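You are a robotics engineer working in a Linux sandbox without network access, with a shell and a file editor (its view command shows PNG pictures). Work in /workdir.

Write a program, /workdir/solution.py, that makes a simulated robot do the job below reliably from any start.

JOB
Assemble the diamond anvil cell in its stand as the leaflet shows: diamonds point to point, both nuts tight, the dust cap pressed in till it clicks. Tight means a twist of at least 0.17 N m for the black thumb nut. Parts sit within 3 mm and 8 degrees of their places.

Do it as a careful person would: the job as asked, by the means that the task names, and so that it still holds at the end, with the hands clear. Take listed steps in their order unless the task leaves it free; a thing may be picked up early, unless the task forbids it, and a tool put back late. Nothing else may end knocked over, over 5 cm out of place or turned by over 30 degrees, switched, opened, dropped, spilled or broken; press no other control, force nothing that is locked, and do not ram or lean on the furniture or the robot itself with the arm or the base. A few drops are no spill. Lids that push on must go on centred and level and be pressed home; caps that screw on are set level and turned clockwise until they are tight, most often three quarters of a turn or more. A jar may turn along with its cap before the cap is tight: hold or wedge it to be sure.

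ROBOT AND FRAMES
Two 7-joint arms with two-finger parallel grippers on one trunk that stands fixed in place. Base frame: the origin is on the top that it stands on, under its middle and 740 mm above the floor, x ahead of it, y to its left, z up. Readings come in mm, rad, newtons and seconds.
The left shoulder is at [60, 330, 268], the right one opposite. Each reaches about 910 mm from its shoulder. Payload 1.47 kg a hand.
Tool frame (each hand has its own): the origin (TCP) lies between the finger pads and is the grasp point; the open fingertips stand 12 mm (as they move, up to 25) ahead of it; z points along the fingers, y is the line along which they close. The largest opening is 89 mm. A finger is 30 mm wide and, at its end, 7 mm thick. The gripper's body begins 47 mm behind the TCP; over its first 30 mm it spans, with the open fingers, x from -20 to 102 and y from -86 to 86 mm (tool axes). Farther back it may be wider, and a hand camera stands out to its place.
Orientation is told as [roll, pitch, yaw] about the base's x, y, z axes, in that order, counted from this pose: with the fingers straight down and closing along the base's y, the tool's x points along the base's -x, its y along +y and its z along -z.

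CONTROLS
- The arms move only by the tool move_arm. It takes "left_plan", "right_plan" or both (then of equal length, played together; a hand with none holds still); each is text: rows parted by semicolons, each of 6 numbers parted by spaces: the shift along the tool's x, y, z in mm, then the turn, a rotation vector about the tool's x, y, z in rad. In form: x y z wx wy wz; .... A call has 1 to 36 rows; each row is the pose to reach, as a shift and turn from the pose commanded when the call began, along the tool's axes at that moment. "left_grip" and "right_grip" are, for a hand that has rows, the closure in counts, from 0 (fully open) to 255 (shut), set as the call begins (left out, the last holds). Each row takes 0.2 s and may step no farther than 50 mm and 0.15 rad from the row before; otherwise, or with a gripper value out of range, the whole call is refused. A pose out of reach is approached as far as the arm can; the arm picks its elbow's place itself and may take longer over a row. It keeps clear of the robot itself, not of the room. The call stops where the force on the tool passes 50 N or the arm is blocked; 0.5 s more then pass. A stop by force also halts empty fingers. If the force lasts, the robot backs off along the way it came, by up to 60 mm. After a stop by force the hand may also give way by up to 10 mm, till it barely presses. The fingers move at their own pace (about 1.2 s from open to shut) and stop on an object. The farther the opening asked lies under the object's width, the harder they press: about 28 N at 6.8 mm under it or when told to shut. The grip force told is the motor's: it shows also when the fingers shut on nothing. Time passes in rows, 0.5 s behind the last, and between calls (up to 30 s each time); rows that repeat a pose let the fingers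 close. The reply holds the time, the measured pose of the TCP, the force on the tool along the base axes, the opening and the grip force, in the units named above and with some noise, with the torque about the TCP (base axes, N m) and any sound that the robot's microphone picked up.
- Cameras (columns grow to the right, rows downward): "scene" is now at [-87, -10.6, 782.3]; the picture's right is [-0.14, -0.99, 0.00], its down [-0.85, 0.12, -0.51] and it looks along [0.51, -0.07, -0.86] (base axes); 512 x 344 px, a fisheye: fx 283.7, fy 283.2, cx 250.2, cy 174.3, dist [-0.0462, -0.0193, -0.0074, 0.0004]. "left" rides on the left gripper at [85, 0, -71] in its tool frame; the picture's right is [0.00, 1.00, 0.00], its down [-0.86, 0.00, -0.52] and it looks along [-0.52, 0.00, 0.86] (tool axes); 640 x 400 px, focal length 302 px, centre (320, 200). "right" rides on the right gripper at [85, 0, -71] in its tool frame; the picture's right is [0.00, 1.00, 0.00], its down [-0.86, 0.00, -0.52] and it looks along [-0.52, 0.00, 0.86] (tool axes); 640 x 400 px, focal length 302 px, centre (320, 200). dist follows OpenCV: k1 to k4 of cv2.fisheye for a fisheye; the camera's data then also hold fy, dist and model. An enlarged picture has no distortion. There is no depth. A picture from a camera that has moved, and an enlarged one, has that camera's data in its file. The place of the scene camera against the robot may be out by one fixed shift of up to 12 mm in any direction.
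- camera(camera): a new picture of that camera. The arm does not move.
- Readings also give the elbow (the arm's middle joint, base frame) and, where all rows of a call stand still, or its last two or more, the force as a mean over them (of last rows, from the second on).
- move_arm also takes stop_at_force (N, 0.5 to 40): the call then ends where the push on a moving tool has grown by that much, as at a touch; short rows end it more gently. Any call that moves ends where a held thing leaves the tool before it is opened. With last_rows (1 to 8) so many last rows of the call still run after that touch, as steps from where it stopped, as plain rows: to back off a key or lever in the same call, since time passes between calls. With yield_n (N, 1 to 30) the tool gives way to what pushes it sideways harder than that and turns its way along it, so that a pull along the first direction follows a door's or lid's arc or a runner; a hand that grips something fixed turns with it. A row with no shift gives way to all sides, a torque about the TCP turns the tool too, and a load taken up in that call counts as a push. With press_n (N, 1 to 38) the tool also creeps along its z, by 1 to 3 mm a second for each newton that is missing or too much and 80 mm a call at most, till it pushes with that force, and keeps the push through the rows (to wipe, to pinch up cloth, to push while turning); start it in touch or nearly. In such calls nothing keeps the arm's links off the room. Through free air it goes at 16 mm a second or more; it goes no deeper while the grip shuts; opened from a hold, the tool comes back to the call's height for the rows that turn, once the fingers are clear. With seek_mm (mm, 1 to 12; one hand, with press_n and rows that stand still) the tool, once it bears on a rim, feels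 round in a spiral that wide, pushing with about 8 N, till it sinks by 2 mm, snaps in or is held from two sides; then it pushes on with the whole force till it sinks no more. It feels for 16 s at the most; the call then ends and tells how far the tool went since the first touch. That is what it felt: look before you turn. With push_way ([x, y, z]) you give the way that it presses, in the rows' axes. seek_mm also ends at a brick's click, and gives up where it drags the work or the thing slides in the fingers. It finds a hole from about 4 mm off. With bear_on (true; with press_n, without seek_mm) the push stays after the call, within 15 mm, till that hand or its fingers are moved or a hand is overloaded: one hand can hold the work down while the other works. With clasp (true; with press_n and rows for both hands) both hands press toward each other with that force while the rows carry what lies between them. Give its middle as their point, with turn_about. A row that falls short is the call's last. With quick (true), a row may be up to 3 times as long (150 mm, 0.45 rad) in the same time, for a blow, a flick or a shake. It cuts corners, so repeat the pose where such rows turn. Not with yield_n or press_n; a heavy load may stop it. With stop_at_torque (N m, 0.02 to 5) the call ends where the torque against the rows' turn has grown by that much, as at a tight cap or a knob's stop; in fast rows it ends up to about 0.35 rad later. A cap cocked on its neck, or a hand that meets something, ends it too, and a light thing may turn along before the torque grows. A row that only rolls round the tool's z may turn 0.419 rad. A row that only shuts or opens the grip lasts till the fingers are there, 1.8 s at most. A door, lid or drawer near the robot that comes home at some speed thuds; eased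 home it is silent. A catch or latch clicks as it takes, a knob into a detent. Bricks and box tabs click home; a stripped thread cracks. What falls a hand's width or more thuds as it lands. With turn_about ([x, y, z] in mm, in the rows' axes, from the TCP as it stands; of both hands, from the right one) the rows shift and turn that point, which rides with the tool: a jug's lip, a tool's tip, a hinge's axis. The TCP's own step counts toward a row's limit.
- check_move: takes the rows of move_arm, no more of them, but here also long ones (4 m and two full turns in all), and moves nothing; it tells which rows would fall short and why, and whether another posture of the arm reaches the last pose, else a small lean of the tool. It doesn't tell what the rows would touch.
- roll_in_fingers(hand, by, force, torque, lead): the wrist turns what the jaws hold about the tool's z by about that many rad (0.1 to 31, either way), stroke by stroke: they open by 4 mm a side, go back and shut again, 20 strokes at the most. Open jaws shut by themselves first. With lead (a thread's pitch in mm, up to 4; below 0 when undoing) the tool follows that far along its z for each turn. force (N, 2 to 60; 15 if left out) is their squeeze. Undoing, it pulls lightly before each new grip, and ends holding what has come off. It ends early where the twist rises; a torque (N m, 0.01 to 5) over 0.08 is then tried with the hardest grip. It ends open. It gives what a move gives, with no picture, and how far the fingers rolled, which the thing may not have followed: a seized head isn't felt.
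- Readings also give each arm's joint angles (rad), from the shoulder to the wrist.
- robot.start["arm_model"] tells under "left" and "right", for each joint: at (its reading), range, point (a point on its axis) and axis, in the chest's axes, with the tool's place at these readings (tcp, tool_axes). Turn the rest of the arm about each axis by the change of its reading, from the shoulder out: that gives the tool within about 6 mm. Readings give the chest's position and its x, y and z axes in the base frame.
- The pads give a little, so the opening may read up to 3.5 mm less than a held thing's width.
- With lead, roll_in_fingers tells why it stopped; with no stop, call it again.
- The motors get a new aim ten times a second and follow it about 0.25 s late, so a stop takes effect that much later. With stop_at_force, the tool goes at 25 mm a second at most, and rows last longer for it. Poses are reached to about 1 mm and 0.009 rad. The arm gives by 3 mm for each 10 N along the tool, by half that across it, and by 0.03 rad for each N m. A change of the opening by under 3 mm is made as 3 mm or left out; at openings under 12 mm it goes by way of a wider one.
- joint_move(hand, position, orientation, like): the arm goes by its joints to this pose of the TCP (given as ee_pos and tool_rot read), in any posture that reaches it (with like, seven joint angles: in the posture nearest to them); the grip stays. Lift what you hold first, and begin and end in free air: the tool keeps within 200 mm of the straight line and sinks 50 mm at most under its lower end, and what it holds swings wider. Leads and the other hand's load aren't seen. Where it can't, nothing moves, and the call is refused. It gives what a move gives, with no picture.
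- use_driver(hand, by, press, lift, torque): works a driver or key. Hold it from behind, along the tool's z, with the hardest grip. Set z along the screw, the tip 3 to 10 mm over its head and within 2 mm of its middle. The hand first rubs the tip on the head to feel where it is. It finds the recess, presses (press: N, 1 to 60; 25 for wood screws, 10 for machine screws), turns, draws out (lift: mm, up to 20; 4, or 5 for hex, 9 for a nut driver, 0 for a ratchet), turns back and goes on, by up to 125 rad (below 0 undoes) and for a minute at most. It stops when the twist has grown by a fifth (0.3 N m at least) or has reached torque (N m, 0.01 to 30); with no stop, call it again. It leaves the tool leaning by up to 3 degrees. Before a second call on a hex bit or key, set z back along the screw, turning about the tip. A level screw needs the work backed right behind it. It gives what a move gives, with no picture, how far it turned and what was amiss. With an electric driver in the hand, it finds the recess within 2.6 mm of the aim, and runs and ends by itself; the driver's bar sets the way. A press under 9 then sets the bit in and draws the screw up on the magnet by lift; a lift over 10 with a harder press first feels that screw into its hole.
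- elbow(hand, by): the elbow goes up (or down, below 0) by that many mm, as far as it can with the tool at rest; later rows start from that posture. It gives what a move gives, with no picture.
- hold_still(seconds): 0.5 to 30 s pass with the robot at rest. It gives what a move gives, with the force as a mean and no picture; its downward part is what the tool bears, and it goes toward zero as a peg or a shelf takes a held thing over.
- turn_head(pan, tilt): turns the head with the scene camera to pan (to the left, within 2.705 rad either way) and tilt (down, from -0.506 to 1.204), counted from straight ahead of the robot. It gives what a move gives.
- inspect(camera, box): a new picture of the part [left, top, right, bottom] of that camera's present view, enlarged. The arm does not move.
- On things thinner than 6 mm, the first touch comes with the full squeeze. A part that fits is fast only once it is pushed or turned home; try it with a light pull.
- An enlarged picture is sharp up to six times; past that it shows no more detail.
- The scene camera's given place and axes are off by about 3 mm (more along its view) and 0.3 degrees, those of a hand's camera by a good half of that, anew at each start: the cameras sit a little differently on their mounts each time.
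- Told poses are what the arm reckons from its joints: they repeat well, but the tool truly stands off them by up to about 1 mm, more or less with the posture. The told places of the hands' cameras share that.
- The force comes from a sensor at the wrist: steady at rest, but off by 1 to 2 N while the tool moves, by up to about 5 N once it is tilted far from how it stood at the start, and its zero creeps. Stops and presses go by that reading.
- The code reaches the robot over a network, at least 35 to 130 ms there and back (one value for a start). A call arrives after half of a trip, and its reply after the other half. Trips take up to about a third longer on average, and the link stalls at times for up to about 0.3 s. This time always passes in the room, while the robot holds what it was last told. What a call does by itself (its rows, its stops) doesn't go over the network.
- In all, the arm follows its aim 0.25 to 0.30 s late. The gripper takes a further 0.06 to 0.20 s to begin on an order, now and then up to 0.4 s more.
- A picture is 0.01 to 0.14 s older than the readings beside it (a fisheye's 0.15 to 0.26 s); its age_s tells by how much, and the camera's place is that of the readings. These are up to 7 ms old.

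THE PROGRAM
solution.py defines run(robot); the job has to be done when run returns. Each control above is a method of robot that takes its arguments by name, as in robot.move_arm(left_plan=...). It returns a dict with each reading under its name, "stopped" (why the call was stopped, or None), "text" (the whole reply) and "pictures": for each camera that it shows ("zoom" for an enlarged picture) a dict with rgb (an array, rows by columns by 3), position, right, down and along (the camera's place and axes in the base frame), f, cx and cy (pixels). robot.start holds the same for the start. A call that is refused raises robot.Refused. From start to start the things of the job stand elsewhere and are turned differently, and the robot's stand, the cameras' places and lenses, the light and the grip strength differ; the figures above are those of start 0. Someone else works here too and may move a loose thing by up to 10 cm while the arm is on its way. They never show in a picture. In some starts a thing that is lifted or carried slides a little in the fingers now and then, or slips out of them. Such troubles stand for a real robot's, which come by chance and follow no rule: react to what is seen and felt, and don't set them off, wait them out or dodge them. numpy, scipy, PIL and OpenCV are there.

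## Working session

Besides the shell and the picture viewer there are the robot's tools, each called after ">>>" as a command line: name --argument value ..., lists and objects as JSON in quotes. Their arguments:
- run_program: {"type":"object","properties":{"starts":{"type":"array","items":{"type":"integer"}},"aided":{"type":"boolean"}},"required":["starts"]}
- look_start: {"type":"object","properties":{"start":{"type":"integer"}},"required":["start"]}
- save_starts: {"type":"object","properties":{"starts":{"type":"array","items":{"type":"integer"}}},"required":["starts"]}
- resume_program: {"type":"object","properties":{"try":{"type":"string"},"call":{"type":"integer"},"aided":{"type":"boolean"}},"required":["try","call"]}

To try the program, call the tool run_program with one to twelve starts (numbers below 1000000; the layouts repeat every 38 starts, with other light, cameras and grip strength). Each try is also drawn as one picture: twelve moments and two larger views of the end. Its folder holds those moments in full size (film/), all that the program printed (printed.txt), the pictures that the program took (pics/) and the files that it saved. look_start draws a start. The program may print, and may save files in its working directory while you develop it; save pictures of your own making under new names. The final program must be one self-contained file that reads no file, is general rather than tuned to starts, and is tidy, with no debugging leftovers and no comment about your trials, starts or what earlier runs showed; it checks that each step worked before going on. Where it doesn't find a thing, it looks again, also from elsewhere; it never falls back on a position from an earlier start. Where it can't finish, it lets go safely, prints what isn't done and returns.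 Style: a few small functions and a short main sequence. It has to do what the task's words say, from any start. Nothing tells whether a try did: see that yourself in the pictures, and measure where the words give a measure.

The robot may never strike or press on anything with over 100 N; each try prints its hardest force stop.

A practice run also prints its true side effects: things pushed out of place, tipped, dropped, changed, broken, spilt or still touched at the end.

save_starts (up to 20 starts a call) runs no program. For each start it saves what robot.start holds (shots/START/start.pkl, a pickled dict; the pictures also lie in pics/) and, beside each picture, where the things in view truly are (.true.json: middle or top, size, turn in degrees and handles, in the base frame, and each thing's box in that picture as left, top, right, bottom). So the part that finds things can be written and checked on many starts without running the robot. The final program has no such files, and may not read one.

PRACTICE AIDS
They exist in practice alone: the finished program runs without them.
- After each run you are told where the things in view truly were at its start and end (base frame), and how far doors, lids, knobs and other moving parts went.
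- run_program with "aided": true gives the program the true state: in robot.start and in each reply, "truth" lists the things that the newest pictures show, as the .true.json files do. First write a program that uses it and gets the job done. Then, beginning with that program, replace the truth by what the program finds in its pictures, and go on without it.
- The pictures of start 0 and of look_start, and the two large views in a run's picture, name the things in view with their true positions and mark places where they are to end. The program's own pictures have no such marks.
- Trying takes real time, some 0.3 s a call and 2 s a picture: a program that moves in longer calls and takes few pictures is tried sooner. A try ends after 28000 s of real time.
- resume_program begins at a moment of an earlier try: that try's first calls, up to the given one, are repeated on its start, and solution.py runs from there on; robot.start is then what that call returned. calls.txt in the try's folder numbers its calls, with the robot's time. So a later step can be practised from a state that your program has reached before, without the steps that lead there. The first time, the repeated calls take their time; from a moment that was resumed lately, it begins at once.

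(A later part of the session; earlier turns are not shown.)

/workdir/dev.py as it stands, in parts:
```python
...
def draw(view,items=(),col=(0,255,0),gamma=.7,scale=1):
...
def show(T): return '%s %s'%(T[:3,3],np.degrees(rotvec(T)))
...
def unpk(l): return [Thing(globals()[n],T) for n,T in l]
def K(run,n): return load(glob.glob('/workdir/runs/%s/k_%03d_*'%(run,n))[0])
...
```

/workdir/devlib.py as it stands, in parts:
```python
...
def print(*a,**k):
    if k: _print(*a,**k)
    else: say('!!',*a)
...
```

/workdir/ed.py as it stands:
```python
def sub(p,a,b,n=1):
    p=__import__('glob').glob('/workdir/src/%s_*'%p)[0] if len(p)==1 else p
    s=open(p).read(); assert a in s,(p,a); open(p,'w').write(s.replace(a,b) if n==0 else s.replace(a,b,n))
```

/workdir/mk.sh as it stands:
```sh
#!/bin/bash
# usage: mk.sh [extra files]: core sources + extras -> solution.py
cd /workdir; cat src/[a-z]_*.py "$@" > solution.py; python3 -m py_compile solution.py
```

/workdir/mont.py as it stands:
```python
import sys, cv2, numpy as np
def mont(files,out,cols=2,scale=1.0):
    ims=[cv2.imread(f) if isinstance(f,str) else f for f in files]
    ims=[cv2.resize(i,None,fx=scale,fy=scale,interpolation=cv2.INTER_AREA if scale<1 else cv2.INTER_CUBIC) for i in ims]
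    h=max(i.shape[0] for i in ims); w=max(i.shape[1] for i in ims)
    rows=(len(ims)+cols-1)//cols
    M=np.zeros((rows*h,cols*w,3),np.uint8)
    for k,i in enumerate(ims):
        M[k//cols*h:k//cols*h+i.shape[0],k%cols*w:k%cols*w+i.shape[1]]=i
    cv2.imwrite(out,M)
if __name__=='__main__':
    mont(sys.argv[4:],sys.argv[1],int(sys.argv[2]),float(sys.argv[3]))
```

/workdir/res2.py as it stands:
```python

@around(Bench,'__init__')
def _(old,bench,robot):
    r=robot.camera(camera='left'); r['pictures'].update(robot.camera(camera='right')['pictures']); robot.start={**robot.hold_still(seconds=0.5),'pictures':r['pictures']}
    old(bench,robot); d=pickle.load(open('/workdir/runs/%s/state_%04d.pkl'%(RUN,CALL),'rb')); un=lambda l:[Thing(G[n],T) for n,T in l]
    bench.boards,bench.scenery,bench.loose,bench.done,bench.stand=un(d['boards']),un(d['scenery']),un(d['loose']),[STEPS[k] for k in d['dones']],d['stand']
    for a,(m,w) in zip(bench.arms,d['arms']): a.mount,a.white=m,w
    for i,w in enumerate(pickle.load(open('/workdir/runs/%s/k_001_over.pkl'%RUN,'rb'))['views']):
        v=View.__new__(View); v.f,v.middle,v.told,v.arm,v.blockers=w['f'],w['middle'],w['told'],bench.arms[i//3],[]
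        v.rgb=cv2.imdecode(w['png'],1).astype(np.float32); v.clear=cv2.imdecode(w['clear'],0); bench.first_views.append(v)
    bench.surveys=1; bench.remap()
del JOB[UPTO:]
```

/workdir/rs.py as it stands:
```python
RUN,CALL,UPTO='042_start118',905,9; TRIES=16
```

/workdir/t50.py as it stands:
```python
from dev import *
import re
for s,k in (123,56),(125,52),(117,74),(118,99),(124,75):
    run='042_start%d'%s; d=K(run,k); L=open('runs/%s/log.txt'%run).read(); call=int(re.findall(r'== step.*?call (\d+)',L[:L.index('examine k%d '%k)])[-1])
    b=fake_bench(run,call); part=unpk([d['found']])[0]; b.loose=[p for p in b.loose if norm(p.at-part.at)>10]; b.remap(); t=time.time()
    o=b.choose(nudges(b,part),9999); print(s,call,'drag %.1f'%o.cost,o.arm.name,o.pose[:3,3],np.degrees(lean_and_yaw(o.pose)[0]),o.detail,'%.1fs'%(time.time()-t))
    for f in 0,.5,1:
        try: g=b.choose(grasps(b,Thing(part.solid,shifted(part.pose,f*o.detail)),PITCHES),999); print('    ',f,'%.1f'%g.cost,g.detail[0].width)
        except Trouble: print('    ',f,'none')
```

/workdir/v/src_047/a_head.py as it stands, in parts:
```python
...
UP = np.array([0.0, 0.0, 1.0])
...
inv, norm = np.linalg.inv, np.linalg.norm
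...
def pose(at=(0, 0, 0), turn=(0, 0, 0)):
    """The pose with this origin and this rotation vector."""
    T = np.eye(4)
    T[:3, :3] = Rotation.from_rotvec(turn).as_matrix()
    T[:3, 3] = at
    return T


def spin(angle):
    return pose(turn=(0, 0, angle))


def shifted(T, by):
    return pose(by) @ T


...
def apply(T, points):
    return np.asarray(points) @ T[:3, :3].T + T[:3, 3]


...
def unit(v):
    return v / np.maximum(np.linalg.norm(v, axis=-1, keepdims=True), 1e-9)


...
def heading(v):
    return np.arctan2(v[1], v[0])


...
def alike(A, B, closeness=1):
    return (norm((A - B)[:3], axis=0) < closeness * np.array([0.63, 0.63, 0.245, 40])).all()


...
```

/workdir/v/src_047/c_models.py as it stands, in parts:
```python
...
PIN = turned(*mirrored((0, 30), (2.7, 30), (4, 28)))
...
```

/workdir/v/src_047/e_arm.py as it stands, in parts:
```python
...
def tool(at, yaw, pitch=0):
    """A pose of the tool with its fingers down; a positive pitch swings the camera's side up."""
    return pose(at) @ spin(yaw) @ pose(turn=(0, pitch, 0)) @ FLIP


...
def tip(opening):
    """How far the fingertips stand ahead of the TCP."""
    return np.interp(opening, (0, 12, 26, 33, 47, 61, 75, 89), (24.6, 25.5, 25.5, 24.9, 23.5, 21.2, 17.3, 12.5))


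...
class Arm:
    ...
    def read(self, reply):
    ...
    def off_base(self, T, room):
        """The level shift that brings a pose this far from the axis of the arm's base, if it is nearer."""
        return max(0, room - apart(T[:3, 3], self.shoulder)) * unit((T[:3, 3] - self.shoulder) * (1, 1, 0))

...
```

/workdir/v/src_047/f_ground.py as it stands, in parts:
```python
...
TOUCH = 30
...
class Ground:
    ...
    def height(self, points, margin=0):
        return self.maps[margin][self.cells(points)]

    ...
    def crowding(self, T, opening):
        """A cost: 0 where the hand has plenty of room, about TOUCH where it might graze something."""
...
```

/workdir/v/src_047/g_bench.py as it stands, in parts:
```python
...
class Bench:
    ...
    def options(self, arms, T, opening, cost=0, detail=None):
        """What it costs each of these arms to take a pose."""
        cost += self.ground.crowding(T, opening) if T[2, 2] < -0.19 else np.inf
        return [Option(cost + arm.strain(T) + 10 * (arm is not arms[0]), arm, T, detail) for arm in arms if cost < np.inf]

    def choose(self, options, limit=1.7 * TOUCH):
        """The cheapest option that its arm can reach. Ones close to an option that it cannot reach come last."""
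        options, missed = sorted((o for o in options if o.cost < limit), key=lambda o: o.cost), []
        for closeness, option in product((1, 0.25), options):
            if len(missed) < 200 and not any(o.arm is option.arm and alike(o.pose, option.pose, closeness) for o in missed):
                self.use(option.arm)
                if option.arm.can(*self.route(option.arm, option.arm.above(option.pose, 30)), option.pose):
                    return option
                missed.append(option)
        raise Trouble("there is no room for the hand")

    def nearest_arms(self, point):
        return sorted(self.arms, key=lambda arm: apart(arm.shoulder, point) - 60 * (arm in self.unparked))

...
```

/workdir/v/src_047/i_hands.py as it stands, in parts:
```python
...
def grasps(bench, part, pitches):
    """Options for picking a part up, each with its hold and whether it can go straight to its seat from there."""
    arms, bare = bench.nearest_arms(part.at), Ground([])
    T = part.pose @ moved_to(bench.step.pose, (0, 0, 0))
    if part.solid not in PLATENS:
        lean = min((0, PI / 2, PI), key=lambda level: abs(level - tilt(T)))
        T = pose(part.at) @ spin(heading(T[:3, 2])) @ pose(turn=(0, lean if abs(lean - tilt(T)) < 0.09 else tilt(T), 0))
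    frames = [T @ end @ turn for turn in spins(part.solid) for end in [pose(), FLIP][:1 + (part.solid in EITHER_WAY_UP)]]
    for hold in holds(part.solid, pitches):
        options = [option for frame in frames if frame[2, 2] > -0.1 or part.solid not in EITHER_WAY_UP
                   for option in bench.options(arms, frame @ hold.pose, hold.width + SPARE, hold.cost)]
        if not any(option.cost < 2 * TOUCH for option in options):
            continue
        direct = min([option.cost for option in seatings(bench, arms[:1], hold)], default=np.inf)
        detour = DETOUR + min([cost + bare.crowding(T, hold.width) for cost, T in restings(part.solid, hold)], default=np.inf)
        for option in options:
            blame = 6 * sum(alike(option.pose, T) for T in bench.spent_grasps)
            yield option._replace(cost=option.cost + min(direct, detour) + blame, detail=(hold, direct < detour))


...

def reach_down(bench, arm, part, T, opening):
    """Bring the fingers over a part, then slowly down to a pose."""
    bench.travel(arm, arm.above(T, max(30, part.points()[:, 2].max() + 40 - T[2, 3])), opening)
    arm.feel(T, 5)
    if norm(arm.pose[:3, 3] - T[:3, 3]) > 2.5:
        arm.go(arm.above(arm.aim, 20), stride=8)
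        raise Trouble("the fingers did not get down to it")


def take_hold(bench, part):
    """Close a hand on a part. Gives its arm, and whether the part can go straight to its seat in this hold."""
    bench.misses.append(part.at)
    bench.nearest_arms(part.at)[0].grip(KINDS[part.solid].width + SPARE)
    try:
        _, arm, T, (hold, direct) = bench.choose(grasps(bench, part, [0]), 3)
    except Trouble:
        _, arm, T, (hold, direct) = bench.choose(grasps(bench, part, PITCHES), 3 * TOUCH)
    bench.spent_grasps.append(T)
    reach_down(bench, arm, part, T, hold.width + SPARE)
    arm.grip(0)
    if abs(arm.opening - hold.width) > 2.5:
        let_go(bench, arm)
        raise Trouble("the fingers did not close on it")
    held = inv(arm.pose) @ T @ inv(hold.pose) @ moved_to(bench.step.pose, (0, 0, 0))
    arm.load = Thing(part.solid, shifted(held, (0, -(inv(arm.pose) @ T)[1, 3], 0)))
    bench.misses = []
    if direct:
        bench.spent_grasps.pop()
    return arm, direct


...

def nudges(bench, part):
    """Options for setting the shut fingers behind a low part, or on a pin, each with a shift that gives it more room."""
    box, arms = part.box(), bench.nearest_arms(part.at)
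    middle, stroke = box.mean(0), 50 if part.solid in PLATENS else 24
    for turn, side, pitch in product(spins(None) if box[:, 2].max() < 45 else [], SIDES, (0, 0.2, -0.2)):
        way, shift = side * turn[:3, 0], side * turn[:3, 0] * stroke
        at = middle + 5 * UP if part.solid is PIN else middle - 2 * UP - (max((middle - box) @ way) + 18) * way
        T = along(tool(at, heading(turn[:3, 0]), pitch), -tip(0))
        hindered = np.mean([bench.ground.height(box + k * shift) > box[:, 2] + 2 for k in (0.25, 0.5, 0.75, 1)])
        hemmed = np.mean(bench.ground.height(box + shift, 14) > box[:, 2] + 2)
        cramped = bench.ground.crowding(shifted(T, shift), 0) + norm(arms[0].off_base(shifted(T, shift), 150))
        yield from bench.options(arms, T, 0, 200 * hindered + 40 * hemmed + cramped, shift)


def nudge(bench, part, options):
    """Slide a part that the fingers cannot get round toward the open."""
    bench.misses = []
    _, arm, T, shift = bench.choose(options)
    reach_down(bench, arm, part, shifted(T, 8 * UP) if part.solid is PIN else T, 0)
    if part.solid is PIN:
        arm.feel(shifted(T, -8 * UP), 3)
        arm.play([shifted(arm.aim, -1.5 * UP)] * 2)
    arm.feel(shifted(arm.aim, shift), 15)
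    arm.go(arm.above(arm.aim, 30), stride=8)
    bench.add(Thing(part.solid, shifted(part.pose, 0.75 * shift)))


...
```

View /workdir/v/a.png

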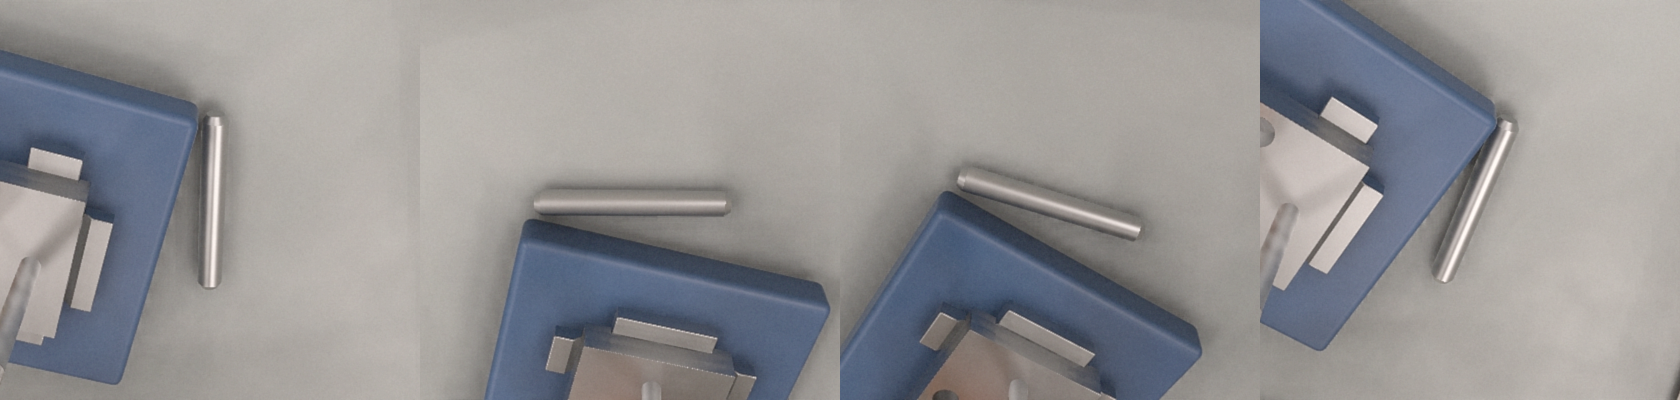

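```bash
cd /workdir && export OMP_NUM_THREADS=1 OPENBLAS_NUM_THREADS=1 && python3 - <<'E'
from ed import sub
s=open('src/i_hands.py').read()
a=s.index('def nudges'); b=s.index('def nudge(')
new='''def nudges(bench, part):
    """Options for setting the shut fingers behind a low part, or on a pin, each with a shift that gives it more room."""
    box, arms, ground = part.box(), bench.nearest_arms(part.at), bench.ground
    middle, yaws = box.mean(0), heading(part.pose[:3, 2 if part.solid is PIN else 0]) + np.radians(range(0, 360, 15))
    for yaw, stroke in product(yaws if box[:, 2].max() < 45 else [], (24, -24, 48, -48)):
        shift = apply(spin(yaw), (stroke, 0, 0))
        hindered = np.mean([ground.height(box + k * shift) > box[:, 2] + 2 for k in (0.25, 0.5, 0.75, 1)])
        hemmed = np.mean(ground.height(box + shift, 14) > box[:, 2] + 2)
        cost = 200 * hindered + 40 * hemmed + norm(arms[0].off_base(pose(middle + shift), 150)) + abs(stroke) / 10
        behind = middle - 2 * UP - (max((middle - box) @ unit(shift)) + 18) * unit(shift)
        for pitch, aside in product((0, 0.2, -0.2), (0, 4.5, -4.5)):
            T = tool(middle + 5 * UP if part.solid is PIN else behind, yaw, pitch) @ pose((0, aside, -tip(0)))
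            cramped = sum(ground.crowding(shifted(T, k * shift), 0) for k in (0.2, 0.6, 1))
            yield from bench.options(arms, T, 0, cost + cramped + abs(aside) + bench.blame(T), shift)


'''
open('src/i_hands.py','w').write(s[:a]+new+s[b:])
sub('i','''            blame = 6 * sum(alike(option.pose, T) for T in bench.spent_grasps)
            yield option._replace(cost=option.cost + min(direct, detour) + blame, detail=(hold, direct < detour))''','''            cost = option.cost + min(direct, detour) + bench.blame(option.pose)
            yield option._replace(cost=cost, detail=(hold, direct < detour))''')
sub('i','''    bench.spent_grasps.append(T)
    reach_down''','''    reach_down''')
sub('i','''    """Bring the fingers over a part, then slowly down to a pose."""
''','''    """Bring the fingers over a part, then slowly down to a pose."""
    bench.spent_grasps.append(T)
''')
sub('i','_, arm, T, shift = bench.choose(options)','_, arm, T, shift = bench.choose(options, 3 * TOUCH)')
sub('g','''    def choose(self''','''    def blame(self, T):
        """A cost for setting the fingers as they have been set before to no avail."""
        return 6 * sum(alike(T, spent) for spent in self.spent_grasps)

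    def choose(self''')
sub('t50.py','for s,k in (123,56)','for s,k in (133,67),(137,0),(123,56)')
sub('t50.py',"run='042_start%d'%s; d=K(run,k); L=open('runs/%s/log.txt'%run).read();","run='%s_start%d'%('042' if s<130 else '047',s); L=open('runs/%s/log.txt'%run).read(); k=k or int(re.findall(r'examine k(\\d+)',L[:L.index('  nudge')])[-1]); d=K(run,k);")
sub('t50.py',"print(s,call,","print(s,call,part.at,")
E
./mk.sh && python3 smoke.py && python3 t50.py; grep -A6 ' nudge' runs/047_start137/log.txt | cut -c1-150
```

```text
long lines [] 1572
done 13 3 47s
133 647 [359.95 -45.36   4.09] drag 8.8 right [359.95 -45.36  33.69] [-0.  0.  0.] [33.23 34.64  0.  ] 0.5s
     0 38.0 8
     0.5 16.9 8
     1 16.1 8
137 631 [497.85 -58.31   4.39] drag 6.4 right [494.34 -54.91  33.5 ] [-7.97 -8.24  0.  ] [-17.25  16.69   0.  ] 0.4s
     0 45.1 8
     0.5 27.5 8
     1 12.5 8
123 531 [316.13   4.83   4.03] drag 6.0 right [316.13   4.83  33.63] [-0.  0.  0.] [-21.52 -10.63   0.  ] 1.0s
     0 39.5 8
     0.5 15.1 8
     1 14.1 8
125 435 [399.76 -56.73   4.09] drag 31.6 right [393.67 -54.08  33.2 ] [-10.48  -4.64   0.  ] [-9.71 21.95  0.  ] 0.3s
     0 58.8 60.0
     0.5 35.1 60.0
     1 35.1 60.0
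117 637 [280.27  48.56   4.  ] drag 9.1 left [259.99 -17.18  32.08] [10.95 -3.38  0.  ] [ 7.08 22.93  0.  ] 0.8s
     0 37.8 48
     0.5 33.1 48
     1 32.9 48
118 905 [274.51 -21.93   0.66] drag 16.5 right [211.51 -22.99  29.26] [0. 0. 0.] [24.   0.4  0. ] 0.6s
     0 none
     0.5 44.5 48
     1 38.3 48
124 656 [ 479.12 -119.83    4.35] drag 38.7 right [ 474.49 -118.27   33.46] [ -3.65 -10.86   0.  ] [-45.5  15.3   0. ] 0.4s
     0 45.0 8
     0.5 26.5 8
     1 12.3 8
    nudge right cost 2.6 [494.4 -54.9  33.5] lean [-8.1 -8.1] yaw -45  0s
      #641 move_arm {'stop_at_force': 5} [493.9, -54.7, 41.2] F [0.2, 0.2, -0.1] w 0.0 {}
      #642 move_arm {'stop_at_force': 3} [494.4, -54.4, 33.5] F [0.2, 0.1, -0.2] w 0.0 {'stopped': 'touch'}
      #644 move_arm {'stop_at_force': 15} [477.2, -38.2, 32.4] F [0.3, 0.1, -0.2] w 0.0 {}
== step 5 PIN call 645 t 1194.0 real 1686 cpu 264
  examine k68 [485.1 -45.6   4.4] -> PIN [498.5 -57.9   4.3] t90 h-74 err [0.5 0.1 0.3] true t90 | PIN:6/0.38x PIN:128/0.88 PIN:-16/0.28x
    take_hold right cost 51.0 [483.  -23.6  25. ] lean [-40.5 -23.7] yaw 100  hold phi 45 at [11.3  0.  41.5] w8 direct True 3s
--
    nudge right cost 4.9 [496.  -53.8  32.8] lean [-9.9 -5.7] yaw -60  0s
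      #767 move_arm {'stop_at_force': 5} [495.6, -53.8, 40.7] F [0.7, 0.6, 0.0] w 0.0 {}
      #768 move_arm {'stop_at_force': 3} [495.0, -53.2, 34.7] F [0.7, 0.6, 0.4] w 0.0 {'stopped': 'touch'}
      #770 move_arm {'stop_at_force': 15} [484.8, -33.7, 34.6] F [1.2, -0.3, 2.8] w 0.0 {}
== step 5 PIN call 771 t 1470.0 real 2023 cpu 348
  examine k79 [489.5 -42.5   3.7] -> PIN [488.2 -38.5   4.1] t90 h-74 err [0.2 0.5 0.1] true t90 | PIN:-3/0.34x PIN:126/0.86 PIN:90/0.72
    take_hold right cost 28.7 [480.7 -11.5  27.3] lean [-0. -0.] yaw -74  hold phi 90 at [-28.    0.   23.2] w8 direct False 4s
```

```bash
cd /workdir && export OMP_NUM_THREADS=1 OPENBLAS_NUM_THREADS=1 && python3 - <<'E'
from ed import sub
sub('i','''        cost = 200 * hindered + 40 * hemmed + norm(arms[0].off_base(pose(middle + shift), 150)) + abs(stroke) / 10
''','''        rolling = (part.solid is PIN) * np.sin(yaw - yaws[0]) ** 2
        cost = 200 * hindered + 40 * hemmed + 80 * rolling + norm(arms[0].off_base(pose(middle + shift), 150))
''')
E
./mk.sh && python3 smoke.py && python3 t50.py; echo "RUN,CALL,UPTO='047_start133',541,6; TRIES=16" > rs.py; ./mk.sh devlib.py rs.py res2.py
```

```text
long lines [] 1573
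done 13 3 44s
133 647 [359.95 -45.36   4.09] drag 16.1 right [366.25 -43.24  33.2 ] [-10.04   5.52   0.  ] [23.13 42.06  0.  ] 0.5s
     0 38.0 8
     0.5 26.9 8
     1 16.8 8
137 631 [497.85 -58.31   4.39] drag 8.0 right [495.34 -54.12  33.5 ] [-9.83 -5.89  0.  ] [-24.69  41.16   0.  ] 0.4s
     0 45.1 8
     0.5 18.9 8
     1 12.7 8
123 531 [316.13   4.83   4.03] drag 27.7 right [316.13   4.83  33.63] [0. 0. 0.] [-23.95   1.55   0.  ] 1.0s
     0 39.5 8
     0.5 40.5 8
     1 28.6 8
125 435 [399.76 -56.73   4.09] drag 32.9 right [394.56 -52.59  33.2 ] [-11.32  -1.77   0.  ] [-7.4  47.43  0.  ] 0.3s
     0 58.8 60.0
     0.5 35.1 60.0
     1 31.9 60.0
117 637 [280.27  48.56   4.  ] drag 6.7 left [259.99 -17.18  32.08] [10.95 -3.38  0.  ] [ 7.08 22.93  0.  ] 0.8s
     0 37.8 48
     0.5 33.1 48
     1 32.9 48
118 905 [274.51 -21.93   0.66] drag 14.0 right [206.63 -23.07  28.77] [  0.19 -11.46   0.  ] [47.99  0.8   0.  ] 0.7s
     0 none
     0.5 38.3 48
     1 32.6 48
124 656 [ 479.12 -119.83    4.35] drag 56.2 right [ 473.74 -115.93   33.46] [-11.23  -2.27   0.  ] [-9.5  47.05  0.  ] 0.4s
     0 45.0 8
     0.5 29.3 60.0
     1 29.0 60.0
```

>>> resume_program --try "047_start133" --call 541 --aided true

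```text
start 133: the program ran to its end; ended at 1554 s after 256 calls; force stops 0; side effects: none; picture: runs/048_start133/film.png
truly, at the start (base frame, mm): blue loading stand middle [279.0, -23.0, 13.0], turned -28.0 degrees; diamond anvil middle [287.0, -130.0, 8.0], turned 8.0 degrees; studded platen middle [339.0, 140.0, 46.0], turned 109.0 degrees; drilled platen middle [215.0, 169.0, 14.0], turned -17.0 degrees; diamond anvil middle [274.0, -218.0, 18.0], turned 89.0 degrees; guide pin middle [331.0, -172.0, 38.0], turned 89.0 degrees; blue spring stack middle [373.0, -336.0, 7.0], turned -95.0 degrees; guide pin middle [330.0, -220.0, 38.0], turned 89.0 degrees; blue spring stack middle [276.0, -354.0, 5.0], turned -17.0 degrees; black thumb nut middle [297.0, -172.0, 16.0], turned 126.0 degrees; black thumb nut middle [280.0, -276.0, 16.0], turned 108.0 degrees; anvil cell leaflet middle [542.0, -23.0, 133.0], turned -91.0 degrees; anvil board middle [266.0, -242.0, 11.0], turned -91.0 degrees; lint-free cloth middle [286.0, -566.0, 111.0], its own corners [[379.0, -632.0, 111.0], [352.0, -477.0, 112.0], [197.0, -502.0, 113.0], [224.0, -657.0, 111.0]], 100% lying open; platen board middle [270.0, 147.0, 4.0], turned -87.0 degrees; sponge middle [479.0, -572.0, 126.0]
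truly, at the end (base frame, mm): blue loading stand middle [279.0, -24.0, 13.0], turned -28.0 degrees; brass rocker middle [279.0, -23.0, 33.0], turned 152.0 degrees; diamond anvil middle [280.0, -23.0, 44.0], turned -124.0 degrees; studded platen middle [279.0, -24.0, 57.0], turned 152.0 degrees; drilled platen middle [215.0, 169.0, 14.0], turned -17.0 degrees; diamond anvil middle [279.0, -23.0, 61.0], turned -96.0 degrees; copper gasket ring middle [279.0, -23.0, 52.0], turned -24.0 degrees; guide pin middle [354.0, -44.0, 4.0], turned 156.0 degrees; blue spring stack middle [373.0, -336.0, 7.0], turned -95.0 degrees; guide pin middle [301.0, -17.0, 52.0], turned 161.0 degrees; blue spring stack middle [276.0, -354.0, 5.0], turned -17.0 degrees; black thumb nut middle [297.0, -172.0, 16.0], turned 126.0 degrees; black thumb nut middle [280.0, -276.0, 16.0], turned 108.0 degrees; red dust cap middle [211.0, -379.0, 9.0], turned -103.0 degrees; lint-free cloth middle [286.0, -566.0, 111.0], its own corners [[379.0, -632.0, 111.0], [352.0, -477.0, 112.0], [197.0, -502.0, 113.0], [224.0, -657.0, 111.0]], 100% lying open; sponge middle [479.0, -572.0, 126.0]
```

```bash
cd /workdir; grep -E 'nudge|take_hold|^!!|set_down|> PIN \[|force.: 15' runs/048_start133/log.txt | cut -c1-130; echo "RUN,CALL,UPTO='042_start123',531,7; TRIES=16" > rs.py; ./mk.sh devlib.py rs.py res2.py
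```

```text
  examine k3 [360.  -45.    4.1] -> PIN [359.8 -45.1   4.1] t90 h-104 err [-0.2  0.9  0.1] true t90 | PIN:-4/0.33x PIN:132/0.92 PI
    take_hold right cost 38.0 [357.6 -76.4  24. ] lean [46.9  0.6] yaw -110  hold phi 45 at [ 7.3  0.  36.5] w8 direct True 2s
!! guide pin: the fingers did not get down to it
  examine k6 [360 -54   7] -> PIN [359.9 -45.1   4.3] t90 h-104 err [-0.1  0.9  0.3] true t90 | PIN:3/0.37x PIN:127/0.88
  examine k8 [359.9 -45.1   4.3] -> PIN [359.9 -45.1   4.2] t90 h-104 err [-0.1  0.9  0.2] true t90 | PIN:3/0.37x PIN:130/0.89 PIN
    take_hold right cost 40.0 [356.6 -79.1  22.4] lean [32.7  6. ] yaw -108  hold phi 60 at [19.9  0.  33.2] w8 direct True 2s
!! guide pin: the fingers did not get down to it
  examine k11 [360 -56   7] -> PIN [360.  -45.1   4.1] t90 h-104 err [-0.   0.9  0.1] true t90 | PIN:-13/0.28x PIN:92/0.73
  examine k13 [360.  -45.1   4.1] -> PIN [360.  -45.    4.5] t90 h-104 err [0.  1.  0.5] true t90 | PIN:-5/0.33x PIN:120/0.85 PIN:
    nudge right cost 16.0 [366.3 -42.9  33.6] lean [-10.    5.5] yaw -119  0s
      #136 move_arm {'stop_at_force': 15} [389.3, -0.1, 29.4] F [-0.6, 0.4, 0.5] w 0.0 {}
  examine k14 [377.4 -13.4   4.5] -> PIN [353.5 -43.2   4.1] t90 h-114 err [-0.5  0.8  0.1] true t90 | PIN:3/0.37x PIN:100/0.80 PI
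    take_hold right cost 51.1 [356.9 -76.7  20.6] lean [32.8 33.6] yaw 60  hold phi 75 at [-22.2   0.   30.2] w8 direct True 1s
!! guide pin: the fingers did not get down to it
  examine k25 [ 330.2 -218.9   38.2] -> PIN [ 330.4 -218.5   38.4] t0 h0 err [0.4 1.5 0.4] true t0 | PIN:69/0.83 PIN:69/0.83 PIN:6
    take_hold right cost -0.2 [ 330.4 -218.5   81.6] lean [0. 0.] yaw -158  hold phi 0 at [ 0.   0.  43.2] w8 direct True 1s
  examine k28 [301.4 -16.5  52.5] -> PIN [300.8 -16.   52.2] t0 h-0 err [-0.2  1.   0.2] true t0 | PIN:77/0.85 PIN:77/0.85 PIN:76/
```

```bash
cd /workdir && export OMP_NUM_THREADS=1 OPENBLAS_NUM_THREADS=1; grep -A16 'examine k14' runs/048_start133/log.txt | cut -c1-150; cat t48.py; grep -n "def texture" -A12 src/d_vision.py; grep -n "def without" -A16 src/*.py
```

```text
  examine k14 [377.4 -13.4   4.5] -> PIN [353.5 -43.2   4.1] t90 h-114 err [-0.5  0.8  0.1] true t90 | PIN:3/0.37x PIN:100/0.80 PIN:-59/0.10x
    take_hold right cost 51.1 [356.9 -76.7  20.6] lean [32.8 33.6] yaw 60  hold phi 75 at [-22.2   0.   30.2] w8 direct True 1s
      #154 move_arm {'stop_at_force': 5} [364.5, -79.3, 29.0] F [-1.0, 0.4, 1.0] w 13.6 {'stopped': 'touch'}
!! guide pin: the fingers did not get down to it
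-- survey PIN call 155 t 1343.0 real 1116 cpu 83
look round k15
  examine k16 [301.2 -15.6  56. ] -> None | PIN:4/0.38x PIN:45/0.55x PIN:-7/0.30x
  examine k17 [294   2  25] -> None | PIN:3/0.37x PIN:53/0.57x PIN:53/0.57x
  examine k18 [354 -44   7] -> None | PIN:6/0.39x PIN:55/0.60x
  examine k19 [ 332.1 -170.5   11.9] -> None | PIN:-3/0.33x PIN:-13/0.32x PIN:-13/0.32x
  examine k20 [ 331.  -218.5   11.9] -> None | PIN:76/0.87 PIN:76/0.87
  examine k21 [268 -50  25] -> None | PIN:3/0.38x PIN:5/0.41x PIN:5/0.41x
  examine k22 [296.6 -31.9  35. ] -> None | PIN:9/0.63x PIN:15/0.45x
  examine k23 [261.2 -13.2  35. ] -> None | PIN:4/0.39x PIN:17/0.45x
== step 4 ANVIL call 220 t 1490.9 real 1271 cpu 141
  examine k24 [278.9 -22.5  61. ] -> ANVIL [278.6 -22.6  61.6] t180 h180 err [-0.4  0.4 -0.4] true t180 | ANVIL:101/0.84 ANVIL:100/0.83
== step 5 PIN call 226 t 1506.3 real 1282 cpu 142
from t47 import *
C=[c for c in cases() if c[3]=='PIN' and c[5]<20]+[('042_start122',469,50,'PIN',np.array([271,-57,61]),0)]
for run,call,n,name,at,t in C:
    b=fake_bench(run,call); b.first_views=K(run,1)['views']; res=[]
    for k in n,n+1:
        d=K(run,k)
        for v,w in zip(b.first_views,d['views']): v.arm=w.arm
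        for size,R in (24,(5,20,35,50)),(16,(5,20,35,50)),(16,(10,30,50)):
            new,odd=strays(b,d['views'],size,R)
            res.append((rank(new,at,10),rank(odd,at,10),len(new)))
    print(run[9:],n,name,at,t,res,flush=True)
215:def texture(view):
216-    """For each pixel, how surely an edge runs through it."""
217-    slope = norm(np.gradient(view.tints(), axis=(0, 1)), axis=(0, 3))
218-    return slope ** 2 / (slope ** 2 + 0.04 ** 2)
219-
220-
221-def convincing(match, views):
222-    """Whether most of a part's edges were found, with its own colour between them. A pin's must end where it does."""
223-    colours, core = KINDS[match.solid].colours, Thing(match.solid, match.pose).points(-1.5)
224-    strength = match.score / len(views) / KINDS[match.solid].score
225-    sunk = any(thing.solid.contains((inv(thing.pose) @ match.pose)[:3, 3]) for thing in views[0].blockers)
226-    if core[:, 2].min() < -2 or strength < (0.7 if colours else 1) or sunk and match.solid is ANVIL:
227-        return False
src/d_vision.py:37:    def without(self, things, grown=3):
src/d_vision.py-38-        """The same view with these things masked out."""
src/d_vision.py-39-        view = copy.copy(self)
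src/d_vision.py-40-        for piece in [p for thing in things for p in thing.pieces(grown)]:
src/d_vision.py-41-            view.clear = view.clear * ~self.outline(piece)
src/d_vision.py-42-        return view
src/d_vision.py-43-
src/d_vision.py-44-    def covers(self, points):
src/d_vision.py-45-        pixels = self.project(points).clip(0, np.subtract(self.clear.shape[::-1], 1)).astype(int)
src/d_vision.py-46-        return self.clear[pixels[..., 1], pixels[..., 0]] > 0
src/d_vision.py-47-
src/d_vision.py-48-    def shows(self, points):
src/d_vision.py-49-        """Which of these points lie in the picture, with nothing known in front of them."""
src/d_vision.py-50-        seen = self.covers(points)
src/d_vision.py-51-        for thing in self.blockers:
src/d_vision.py-52-            back = inv(thing.pose)
src/d_vision.py-53-            seen &= ~thing.solid.hides(apply(back, points), apply(back, self.camera[:3, 3]), np.r_[1:20:2, 20:100:5])
```

```bash
cd /workdir && export OMP_NUM_THREADS=1 OPENBLAS_NUM_THREADS=1; sed -n 221,250p src/d_vision.py; cat dev.py | head -60; python3 - <<'E'
from dev import *
ims=[]
for n in 14,18,17,16:
    d=K('048_start133',n); m=unpk(d['matches'])[1]
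    for v in d['views']: ims.append(draw(v,[m],gamma=.7)[:,110:530])
mont(ims,'v/a.png',4,1)
E
```

```text
def convincing(match, views):
    """Whether most of a part's edges were found, with its own colour between them. A pin's must end where it does."""
    colours, core = KINDS[match.solid].colours, Thing(match.solid, match.pose).points(-1.5)
    strength = match.score / len(views) / KINDS[match.solid].score
    sunk = any(thing.solid.contains((inv(thing.pose) @ match.pose)[:3, 3]) for thing in views[0].blockers)
    if core[:, 2].min() < -2 or strength < (0.7 if colours else 1) or sunk and match.solid is ANVIL:
        return False
    if match.solid is PIN and len(views) > 1:
        beyond = best(fit(PIN, views, along(match.pose, 30 * s), 0.15, [1e-3] * 6) for s in SIDES)
        return match.share > 0.62 and (abs(match.pose[2, 2]) > 0.95 or max(2 * beyond.score, 40 / match.share) < match.score)
    if not colours or strength > 1 and match.share > 0.66 or strength > 1.4 and match.share > 0.52:
        return match.share > 0.52
    return match.share > 0.45 and np.mean(np.concatenate([unlike(v.tints()[v.outline(core)], colours) for v in views]) < 8) > 0.5


def attitudes(solid):
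    """The rotations in which a loose part may be found."""
    if solid in PLATENS:
        return [spin(a) for a in np.arange(0, PI, 0.06)]
    return leanings(np.linspace(0, PI / 2, 7) if solid in EITHER_WAY_UP else np.linspace(0, PI, 13), 0.26)


def sharpen(solid, views, T, lean, reach):
    """The best match close to a pose, leaning from it by up to so much."""
    turns = [turn @ T for turn in leanings(np.linspace(0, lean, 5), lean / 4)]
    found = search(solid, views, turns, T[:3, 3], reach, np.linspace(-reach, reach, 11), reach / 8)
    return best(fit(solid, views, T, reach / 6) for T in found[:4])


def strips(view, centre, width, count=3):
import glob,pickle,time,sys
from types import SimpleNamespace as NS
for _f in sorted(glob.glob('/workdir/src/[a-z]_*.py')): exec(compile(open(_f).read(),_f,'exec'))
from mont import mont
np.set_printoptions(precision=2,suppress=True,linewidth=160)
def draw(view,items=(),col=(0,255,0),gamma=.7,scale=1):
    im=(255*(view.rgb[:,:,::-1]/255)**gamma).astype('u1').copy()
    im=cv2.resize(im,None,fx=scale,fy=scale,interpolation=cv2.INTER_CUBIC)
    for solid,T in items:
        E=view.edges(solid,T)
        if len(E):
          for p in view.project(apply(T,E))[:,1::2].reshape(-1,2):
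            cv2.circle(im,tuple(np.round(((p+.5)*scale-.5)*16).astype(int)),10,col,-1,cv2.LINE_AA,4)
    return im
def load(f):
    d=pickle.load(open(f,'rb')); vs=[]
    for w in d['views']:
        v=View.__new__(View); cam=w.pop('camera'); v.__dict__.update(w); v.arm=NS(mount=inv(v.told)@cam,white=w.get('white')); v.rgb=cv2.imdecode(w['png'],1).astype(np.float32); v.blockers=unpk(w.get('blk',[])); vs.append(v)
        if 'clear' in w: v.clear=cv2.imdecode(w['clear'],0)
        else:
            v.clear=np.pad(np.ones(np.subtract(v.rgb.shape[:2], 8), np.uint8), 4)
            if 'over' in d['tag']:
                for s in SIDES: cv2.fillConvexPoly(v.clear,np.array([(320+s*a,b) for a,b in((122,248),(155,248),(290,400),(130,400),(105,320))],'i4'),0)
    d['views']=vs; d['file']=f
    return d
def loads(pattern): return [load(f) for f in sorted(glob.glob(pattern))]
def show(T): return '%s %s'%(T[:3,3],np.degrees(rotvec(T)))
def things(pattern='runs/015*'):
    M=pickle.load(open('mounts.pkl','rb')); out=[]
    for d in loads(pattern+'/k_*thing.pkl'):
        if len(d['views'])<2: continue
        d['run']=d['file'].split('/')[1]; n=d['thing']['name']; d['kind']=n.split()[0 if 'platen' in n else -1]
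        for v in d['views']: v.arm.mount=M[d['run'],d['hand']][0]
        out.append(d)
    return out
def overs():
    D=loads('runs/015*/k_*over*'); M=pickle.load(open('mounts.pkl','rb')); out={}; W={}
    for l,r in zip(D[::2],D[1::2]):
        run=l['file'].split('/')[1]
        for d in (l,r):
            W[run,d['tag'][5:]]=w=np.median([v.plan(np.array([200,-50,0.]),100,4)[0] for v in d['views']],(0,1,2))
            for v in d['views']: v.arm.mount=M[run,d['tag'][5:]][0]; v.arm.white=w
        out[run]=(l['views']+r['views'],r['truth'])
    return out,W

def unpk(l): return [Thing(globals()[n],T) for n,T in l]
def K(run,n): return load(glob.glob('/workdir/runs/%s/k_%03d_*'%(run,n))[0])
def nm(s): return [k for k,v in globals().items() if v is s and k.isupper() and len(k)>2][0]
def fake_arm(name):
    a=Arm.__new__(Arm); a.name=name; a.side=1 if name=='left' else -1; a.shoulder=np.array([60,330*a.side,268]); a.load=None; a.way_back=[]; a.knocks=0; a.pose=a.aim=PARKED[name]; a.opening=88; a.winding=0; a.raise_elbow=lambda:0; a.go=lambda *x,**k:0; a.robot=NS(check_move=lambda **k:{'text':''}); return a
def fake_bench(run,call):
    d=pickle.load(open('/workdir/runs/%s/state_%04d.pkl'%(run,call),'rb')); b=Bench.__new__(Bench)
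    b.arms=[fake_arm('left'),fake_arm('right')]; b.unparked={b.arms[1]}; b.surveys=1; b.spent_grasps=[]; b.examined=[]; b.lost=False
    b.boards,b.scenery,b.loose,b.done,b.stand=unpk(d['boards']),unpk(d['scenery']),unpk(d['loose']),[STEPS[k] for k in d.get('dones',range(d['done']))],d['stand']; b.step=STEPS[d.get('step',d['done'])]; b.remap(); return b
def mk(at,lean,yaw): return pose(at,np.radians([*lean,0]))@spin(np.radians(yaw))@FLIP
def post_str(a,T):
    P=a.posture(T); return 'span %.0f bend %.2f wound %.2f strain %.1f'%(norm(P.wrist-a.shoulder),P.bend,wrap(lean_and_yaw(T)[1]-P.easy_yaw),a.strain(T))Traceback (most recent call last):
  File "<stdin>", line 5, in <module>
  File "/workdir/dev.py", line 9, in draw
    for solid,T in items:
        ^^^^^^^
TypeError: cannot unpack non-iterable Thing object
```

View /workdir/v/a.png

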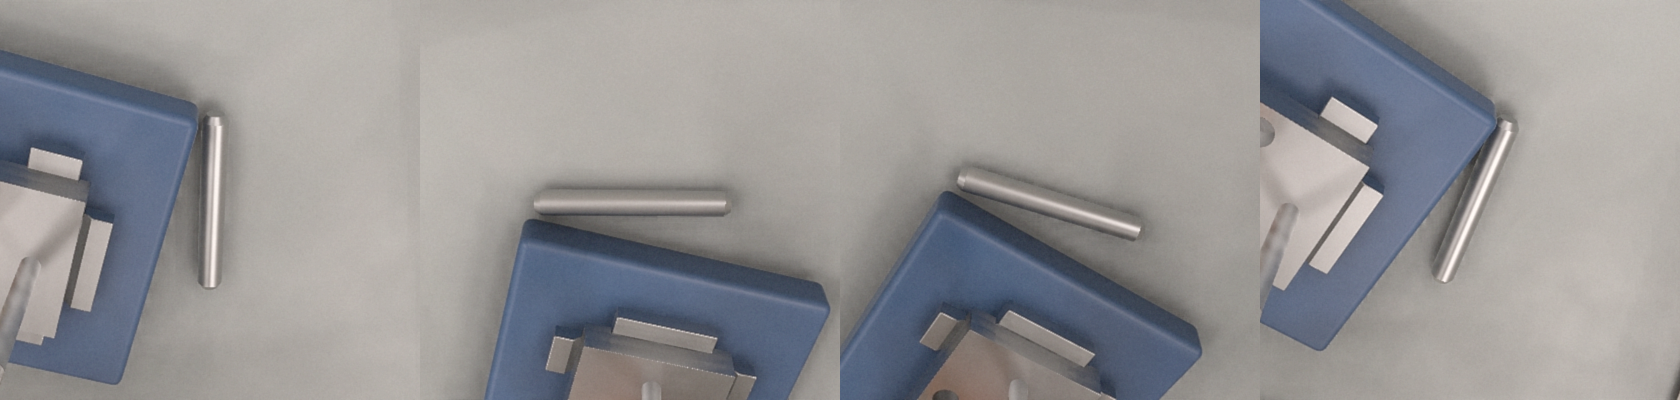

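```bash
cd /workdir && export OMP_NUM_THREADS=1 OPENBLAS_NUM_THREADS=1; python3 - <<'E'
from dev import *
ims=[]
for n in 14,18,17,16:
    d=K('048_start133',n); m=unpk(d['matches'])[1]; print(show(m.pose))
    for v in d['views']: ims.append(draw(v,[(m.solid,m.pose)],gamma=.7)[:,110:530])
mont(ims,'v/a.png',4,1)
E
```

```text
[353.49 -43.25   4.11] [ 82.3  -36.68   0.67]
[354.71 -39.79   7.29] [ 72.58 -41.9    9.53]
[288.93   3.01  29.88] [42.99 79.59  0.39]
[281.33   7.16  29.61] [-39.32 -77.81  -3.55]
```

View /workdir/v/a.png

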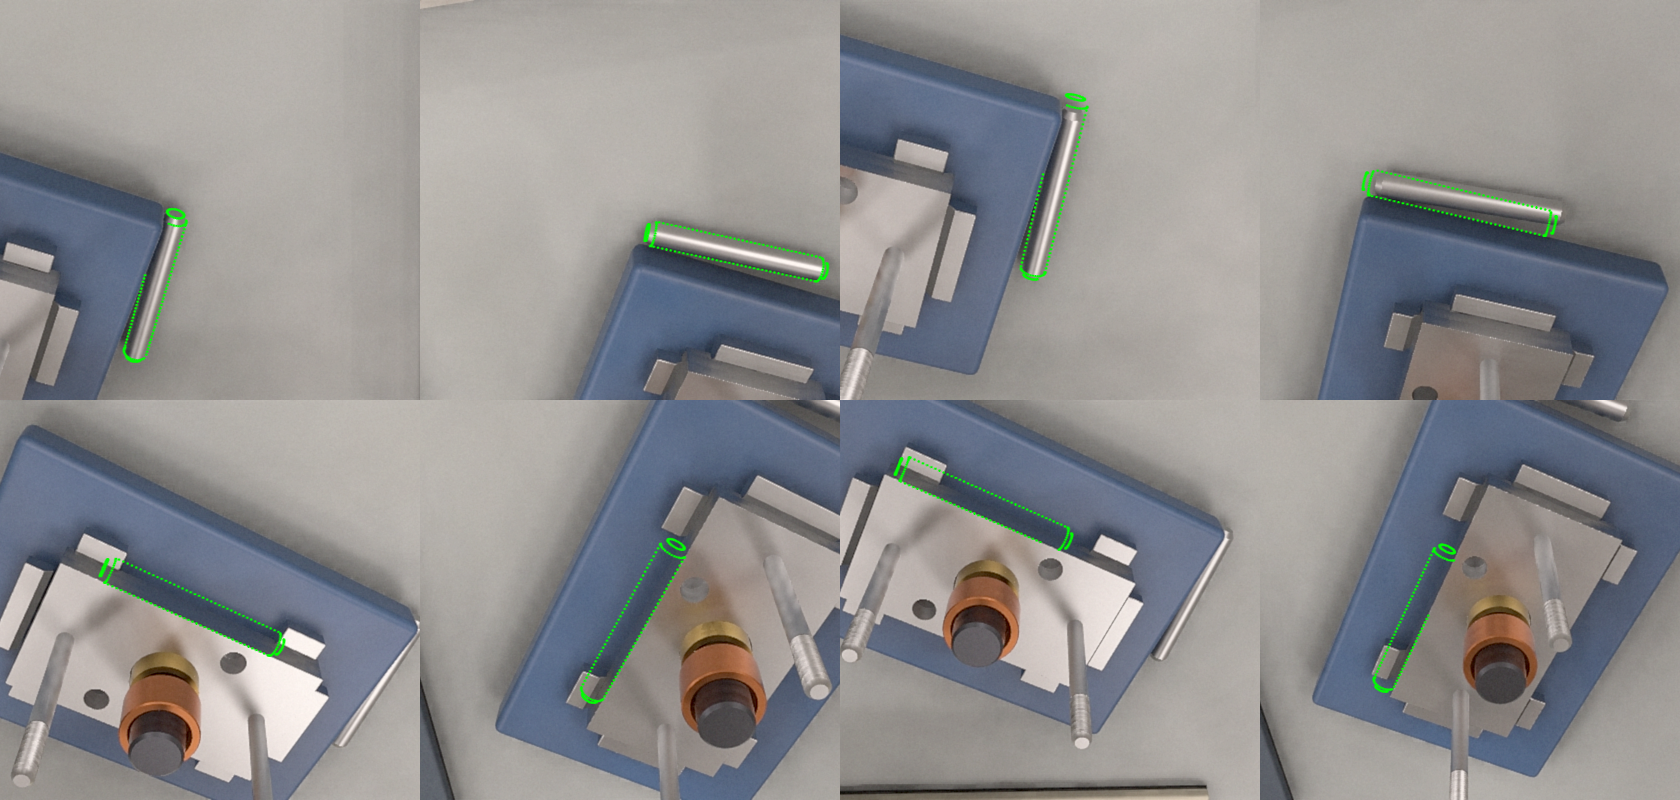

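```bash
cd /workdir && sed -n 250,300p src/d_vision.py; ls t*.py | tr '\n' ' '; grep -l "strips\|lying" t*.py
```

```text
def strips(view, centre, width, count=3):
    """The ends, as pixels, of the plainest straight strips of this width near a point. Known posts do not count."""
    clear = view.without([Thing(Solid(t.solid.turned), t.pose) for t in view.blockers if t.solid.turned], 0).clear
    scale, found = view.f / norm(centre - view.camera[:3, 3]), []
    length, across, half = np.arange(-55, 56), np.arange(-28, 28, 0.25), round(2 * width)
    for angle in np.arange(0, PI, 0.025):
        ahead, aside = scale * spin(angle)[:2, :2]
        pixels = view.project(centre) + length[:, None, None] * ahead + across[:, None] * aside
        slope = norm(ndimage.gaussian_filter(np.log(view.sample(pixels) + 15), (2.5, 1.3, 0), (0, 1, 0)), axis=-1)
        crest = slope >= ndimage.maximum_filter1d(slope, 5)
        edges = ndimage.maximum_filter1d(crest * slope ** 2 / (slope ** 2 + 0.012 ** 2), 3)
        both = np.sqrt(edges[:, :-2 * half] * edges[:, 2 * half:])
        gain = np.cumsum(np.where(view.sample(pixels[:, half:-half], clear), both - 0.25, -0.03), 0)
        runs = gain - np.minimum.accumulate(gain)
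        last, column = np.unravel_index(runs.argmax(), runs.shape)
        found.append((runs.max(), pixels[[gain[:last + 1, column].argmin(), last], column + half]))
    scores = np.array([score for score, _ in found])
    scores *= scores >= ndimage.maximum_filter1d(scores, 9, mode="wrap")
    return [found[k][1] for k in np.argsort(-scores)[:count]]


def rod(views, ends):
    """The pose of a rod from its ends in two views. They count for less along a strip than across it."""
    rows = []
    for view, pixels in zip(views, ends):
        rays = view.rays(pixels)
        side = unit(np.cross(*rays))
        rows += [[np.r_[n, n @ view.camera[:3, 3]] for n in normals] for normals in ((side, side), 0.1 * np.cross(side, rays))]
    a, b = (np.linalg.lstsq(r[:, :3], r[:, 3], rcond=None)[0] for r in np.swapaxes(rows, 0, 1))
    return pose((a + b) / 2) @ leaning(np.arccos(unit(a - b)[2]), heading(a - b))


def level_rod(view, ends, height):
    """The pose of a rod that lies level at this height, from its ends in one view."""
    eye, rays = view.camera[:3, 3], view.rays(ends)
    a, b = eye + rays * (height - eye[2]) / rays[:, 2:]
    return pose((a + b) / 2) @ leaning(PI / 2, heading(a - b))


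def find_fallen_pin(views, centre):
    """The pin's highlights look like its edges, so rough matches are slid about on the ground till the true ones take."""
    def aloft(T):
        return ground.gap(apply(T, np.outer(range(-26, 27, 2), UP)), 0) - 4.2

    def plainness(T):
        return sum((merit - 0.35) @ lengths for _, merit, lengths in (edge_equations(view, PIN, T, 0.4) for view in views))

    def slid(T):
        aside = unit(np.cross(T[:3, 2], UP))
        poses = [shifted(along(T, a), b * aside) for a, b in product(range(-18, 19, 2), np.arange(-7, 7.1, 0.7))]
        return sorted((shifted(T, -aloft(T) * UP) for T in poses), key=plainness)[-5:]
t1.py t10.py t11.py t12.py t13.py t14.py t15.py t16.py t17.py t18.py t19.py t2.py t20.py t21.py t22.py t23.py t24.py t25.py t26.py t27.py t28.py t29.py t3.py t30.py t31.py t32.py t33.py t34.py t35.py t36.py t37.py t38.py t39.py t4.py t40.py t41.py t42.py t43.py t44.py t45.py t46.py t47.py t48.py t49.py t5.py t50.py t51.py t6.py t7.py t8.py t9.py tr.py t35.py
t36.py
```

```bash
cd /workdir && export OMP_NUM_THREADS=1 OPENBLAS_NUM_THREADS=1; sed -n 300,330p src/d_vision.py; grep -l "find_fallen_pin" t*.py; cat $(grep -l "find_fallen_pin" t*.py | tail -1)
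```

```text
        return sorted((shifted(T, -aloft(T) * UP) for T in poses), key=plainness)[-5:]

    ground = Ground(views[0].blockers)
    ends = [strips(view, centre, KINDS[PIN].width) for view in views]
    rough = [fit(PIN, views, rod(views, (a, b[::way])), 1) for a, b, way in product(*ends, SIDES)]
    guesses = [m.pose for m in sorted(rough, key=lambda m: 2 * abs(aloft(m.pose)) - m.score)[:2]]
    guesses += [level_rod(view, found[0], centre[2]) for view, found in zip(views, ends)]
    matches = [fit(PIN, views, T, 0.6) for guess in guesses for T in slid(guess)]
    return best(m._replace(score=m.score - 12 * max(0, abs(aloft(m.pose)) - 1.2)) for m in matches)


def find_pin(views, centre):
    """A pin that stands at a point, else one that has fallen near it."""
    turns = leanings(np.linspace(0, 0.2, 5), 0.05)
    found = search(PIN, views, turns, np.array([*centre[:2], 45]), 10, range(-17, 18), 0.7, face=20)
    match = best(fit(PIN, views, T, 1) for T in found[:8])
    return match if convincing(match, views) else find_fallen_pin(views, centre)


def find_part(solid, views, centre, reach):
    """The likeliest pose of a part within reach of a point."""
    if solid is PIN:
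        return find_pin(views, centre)
    if solid in PLATENS:
        return sharpen(solid, views, search(solid, views, attitudes(solid), centre, reach, range(-9, 10, 2), 1.5)[0], 0.32, 7)
    found = search(solid, views, attitudes(solid), centre, reach, range(-9, 10), 0.5)
    rough = best(fit(solid, views, T, 0.6) for T in found[:6])
    end_for_end = along(rough.pose, sum(KINDS[solid].band)) @ FLIP
    return best([rough, *[sharpen(solid, views, T, 0.16, 2) for T in (rough.pose, end_for_end)]])
```

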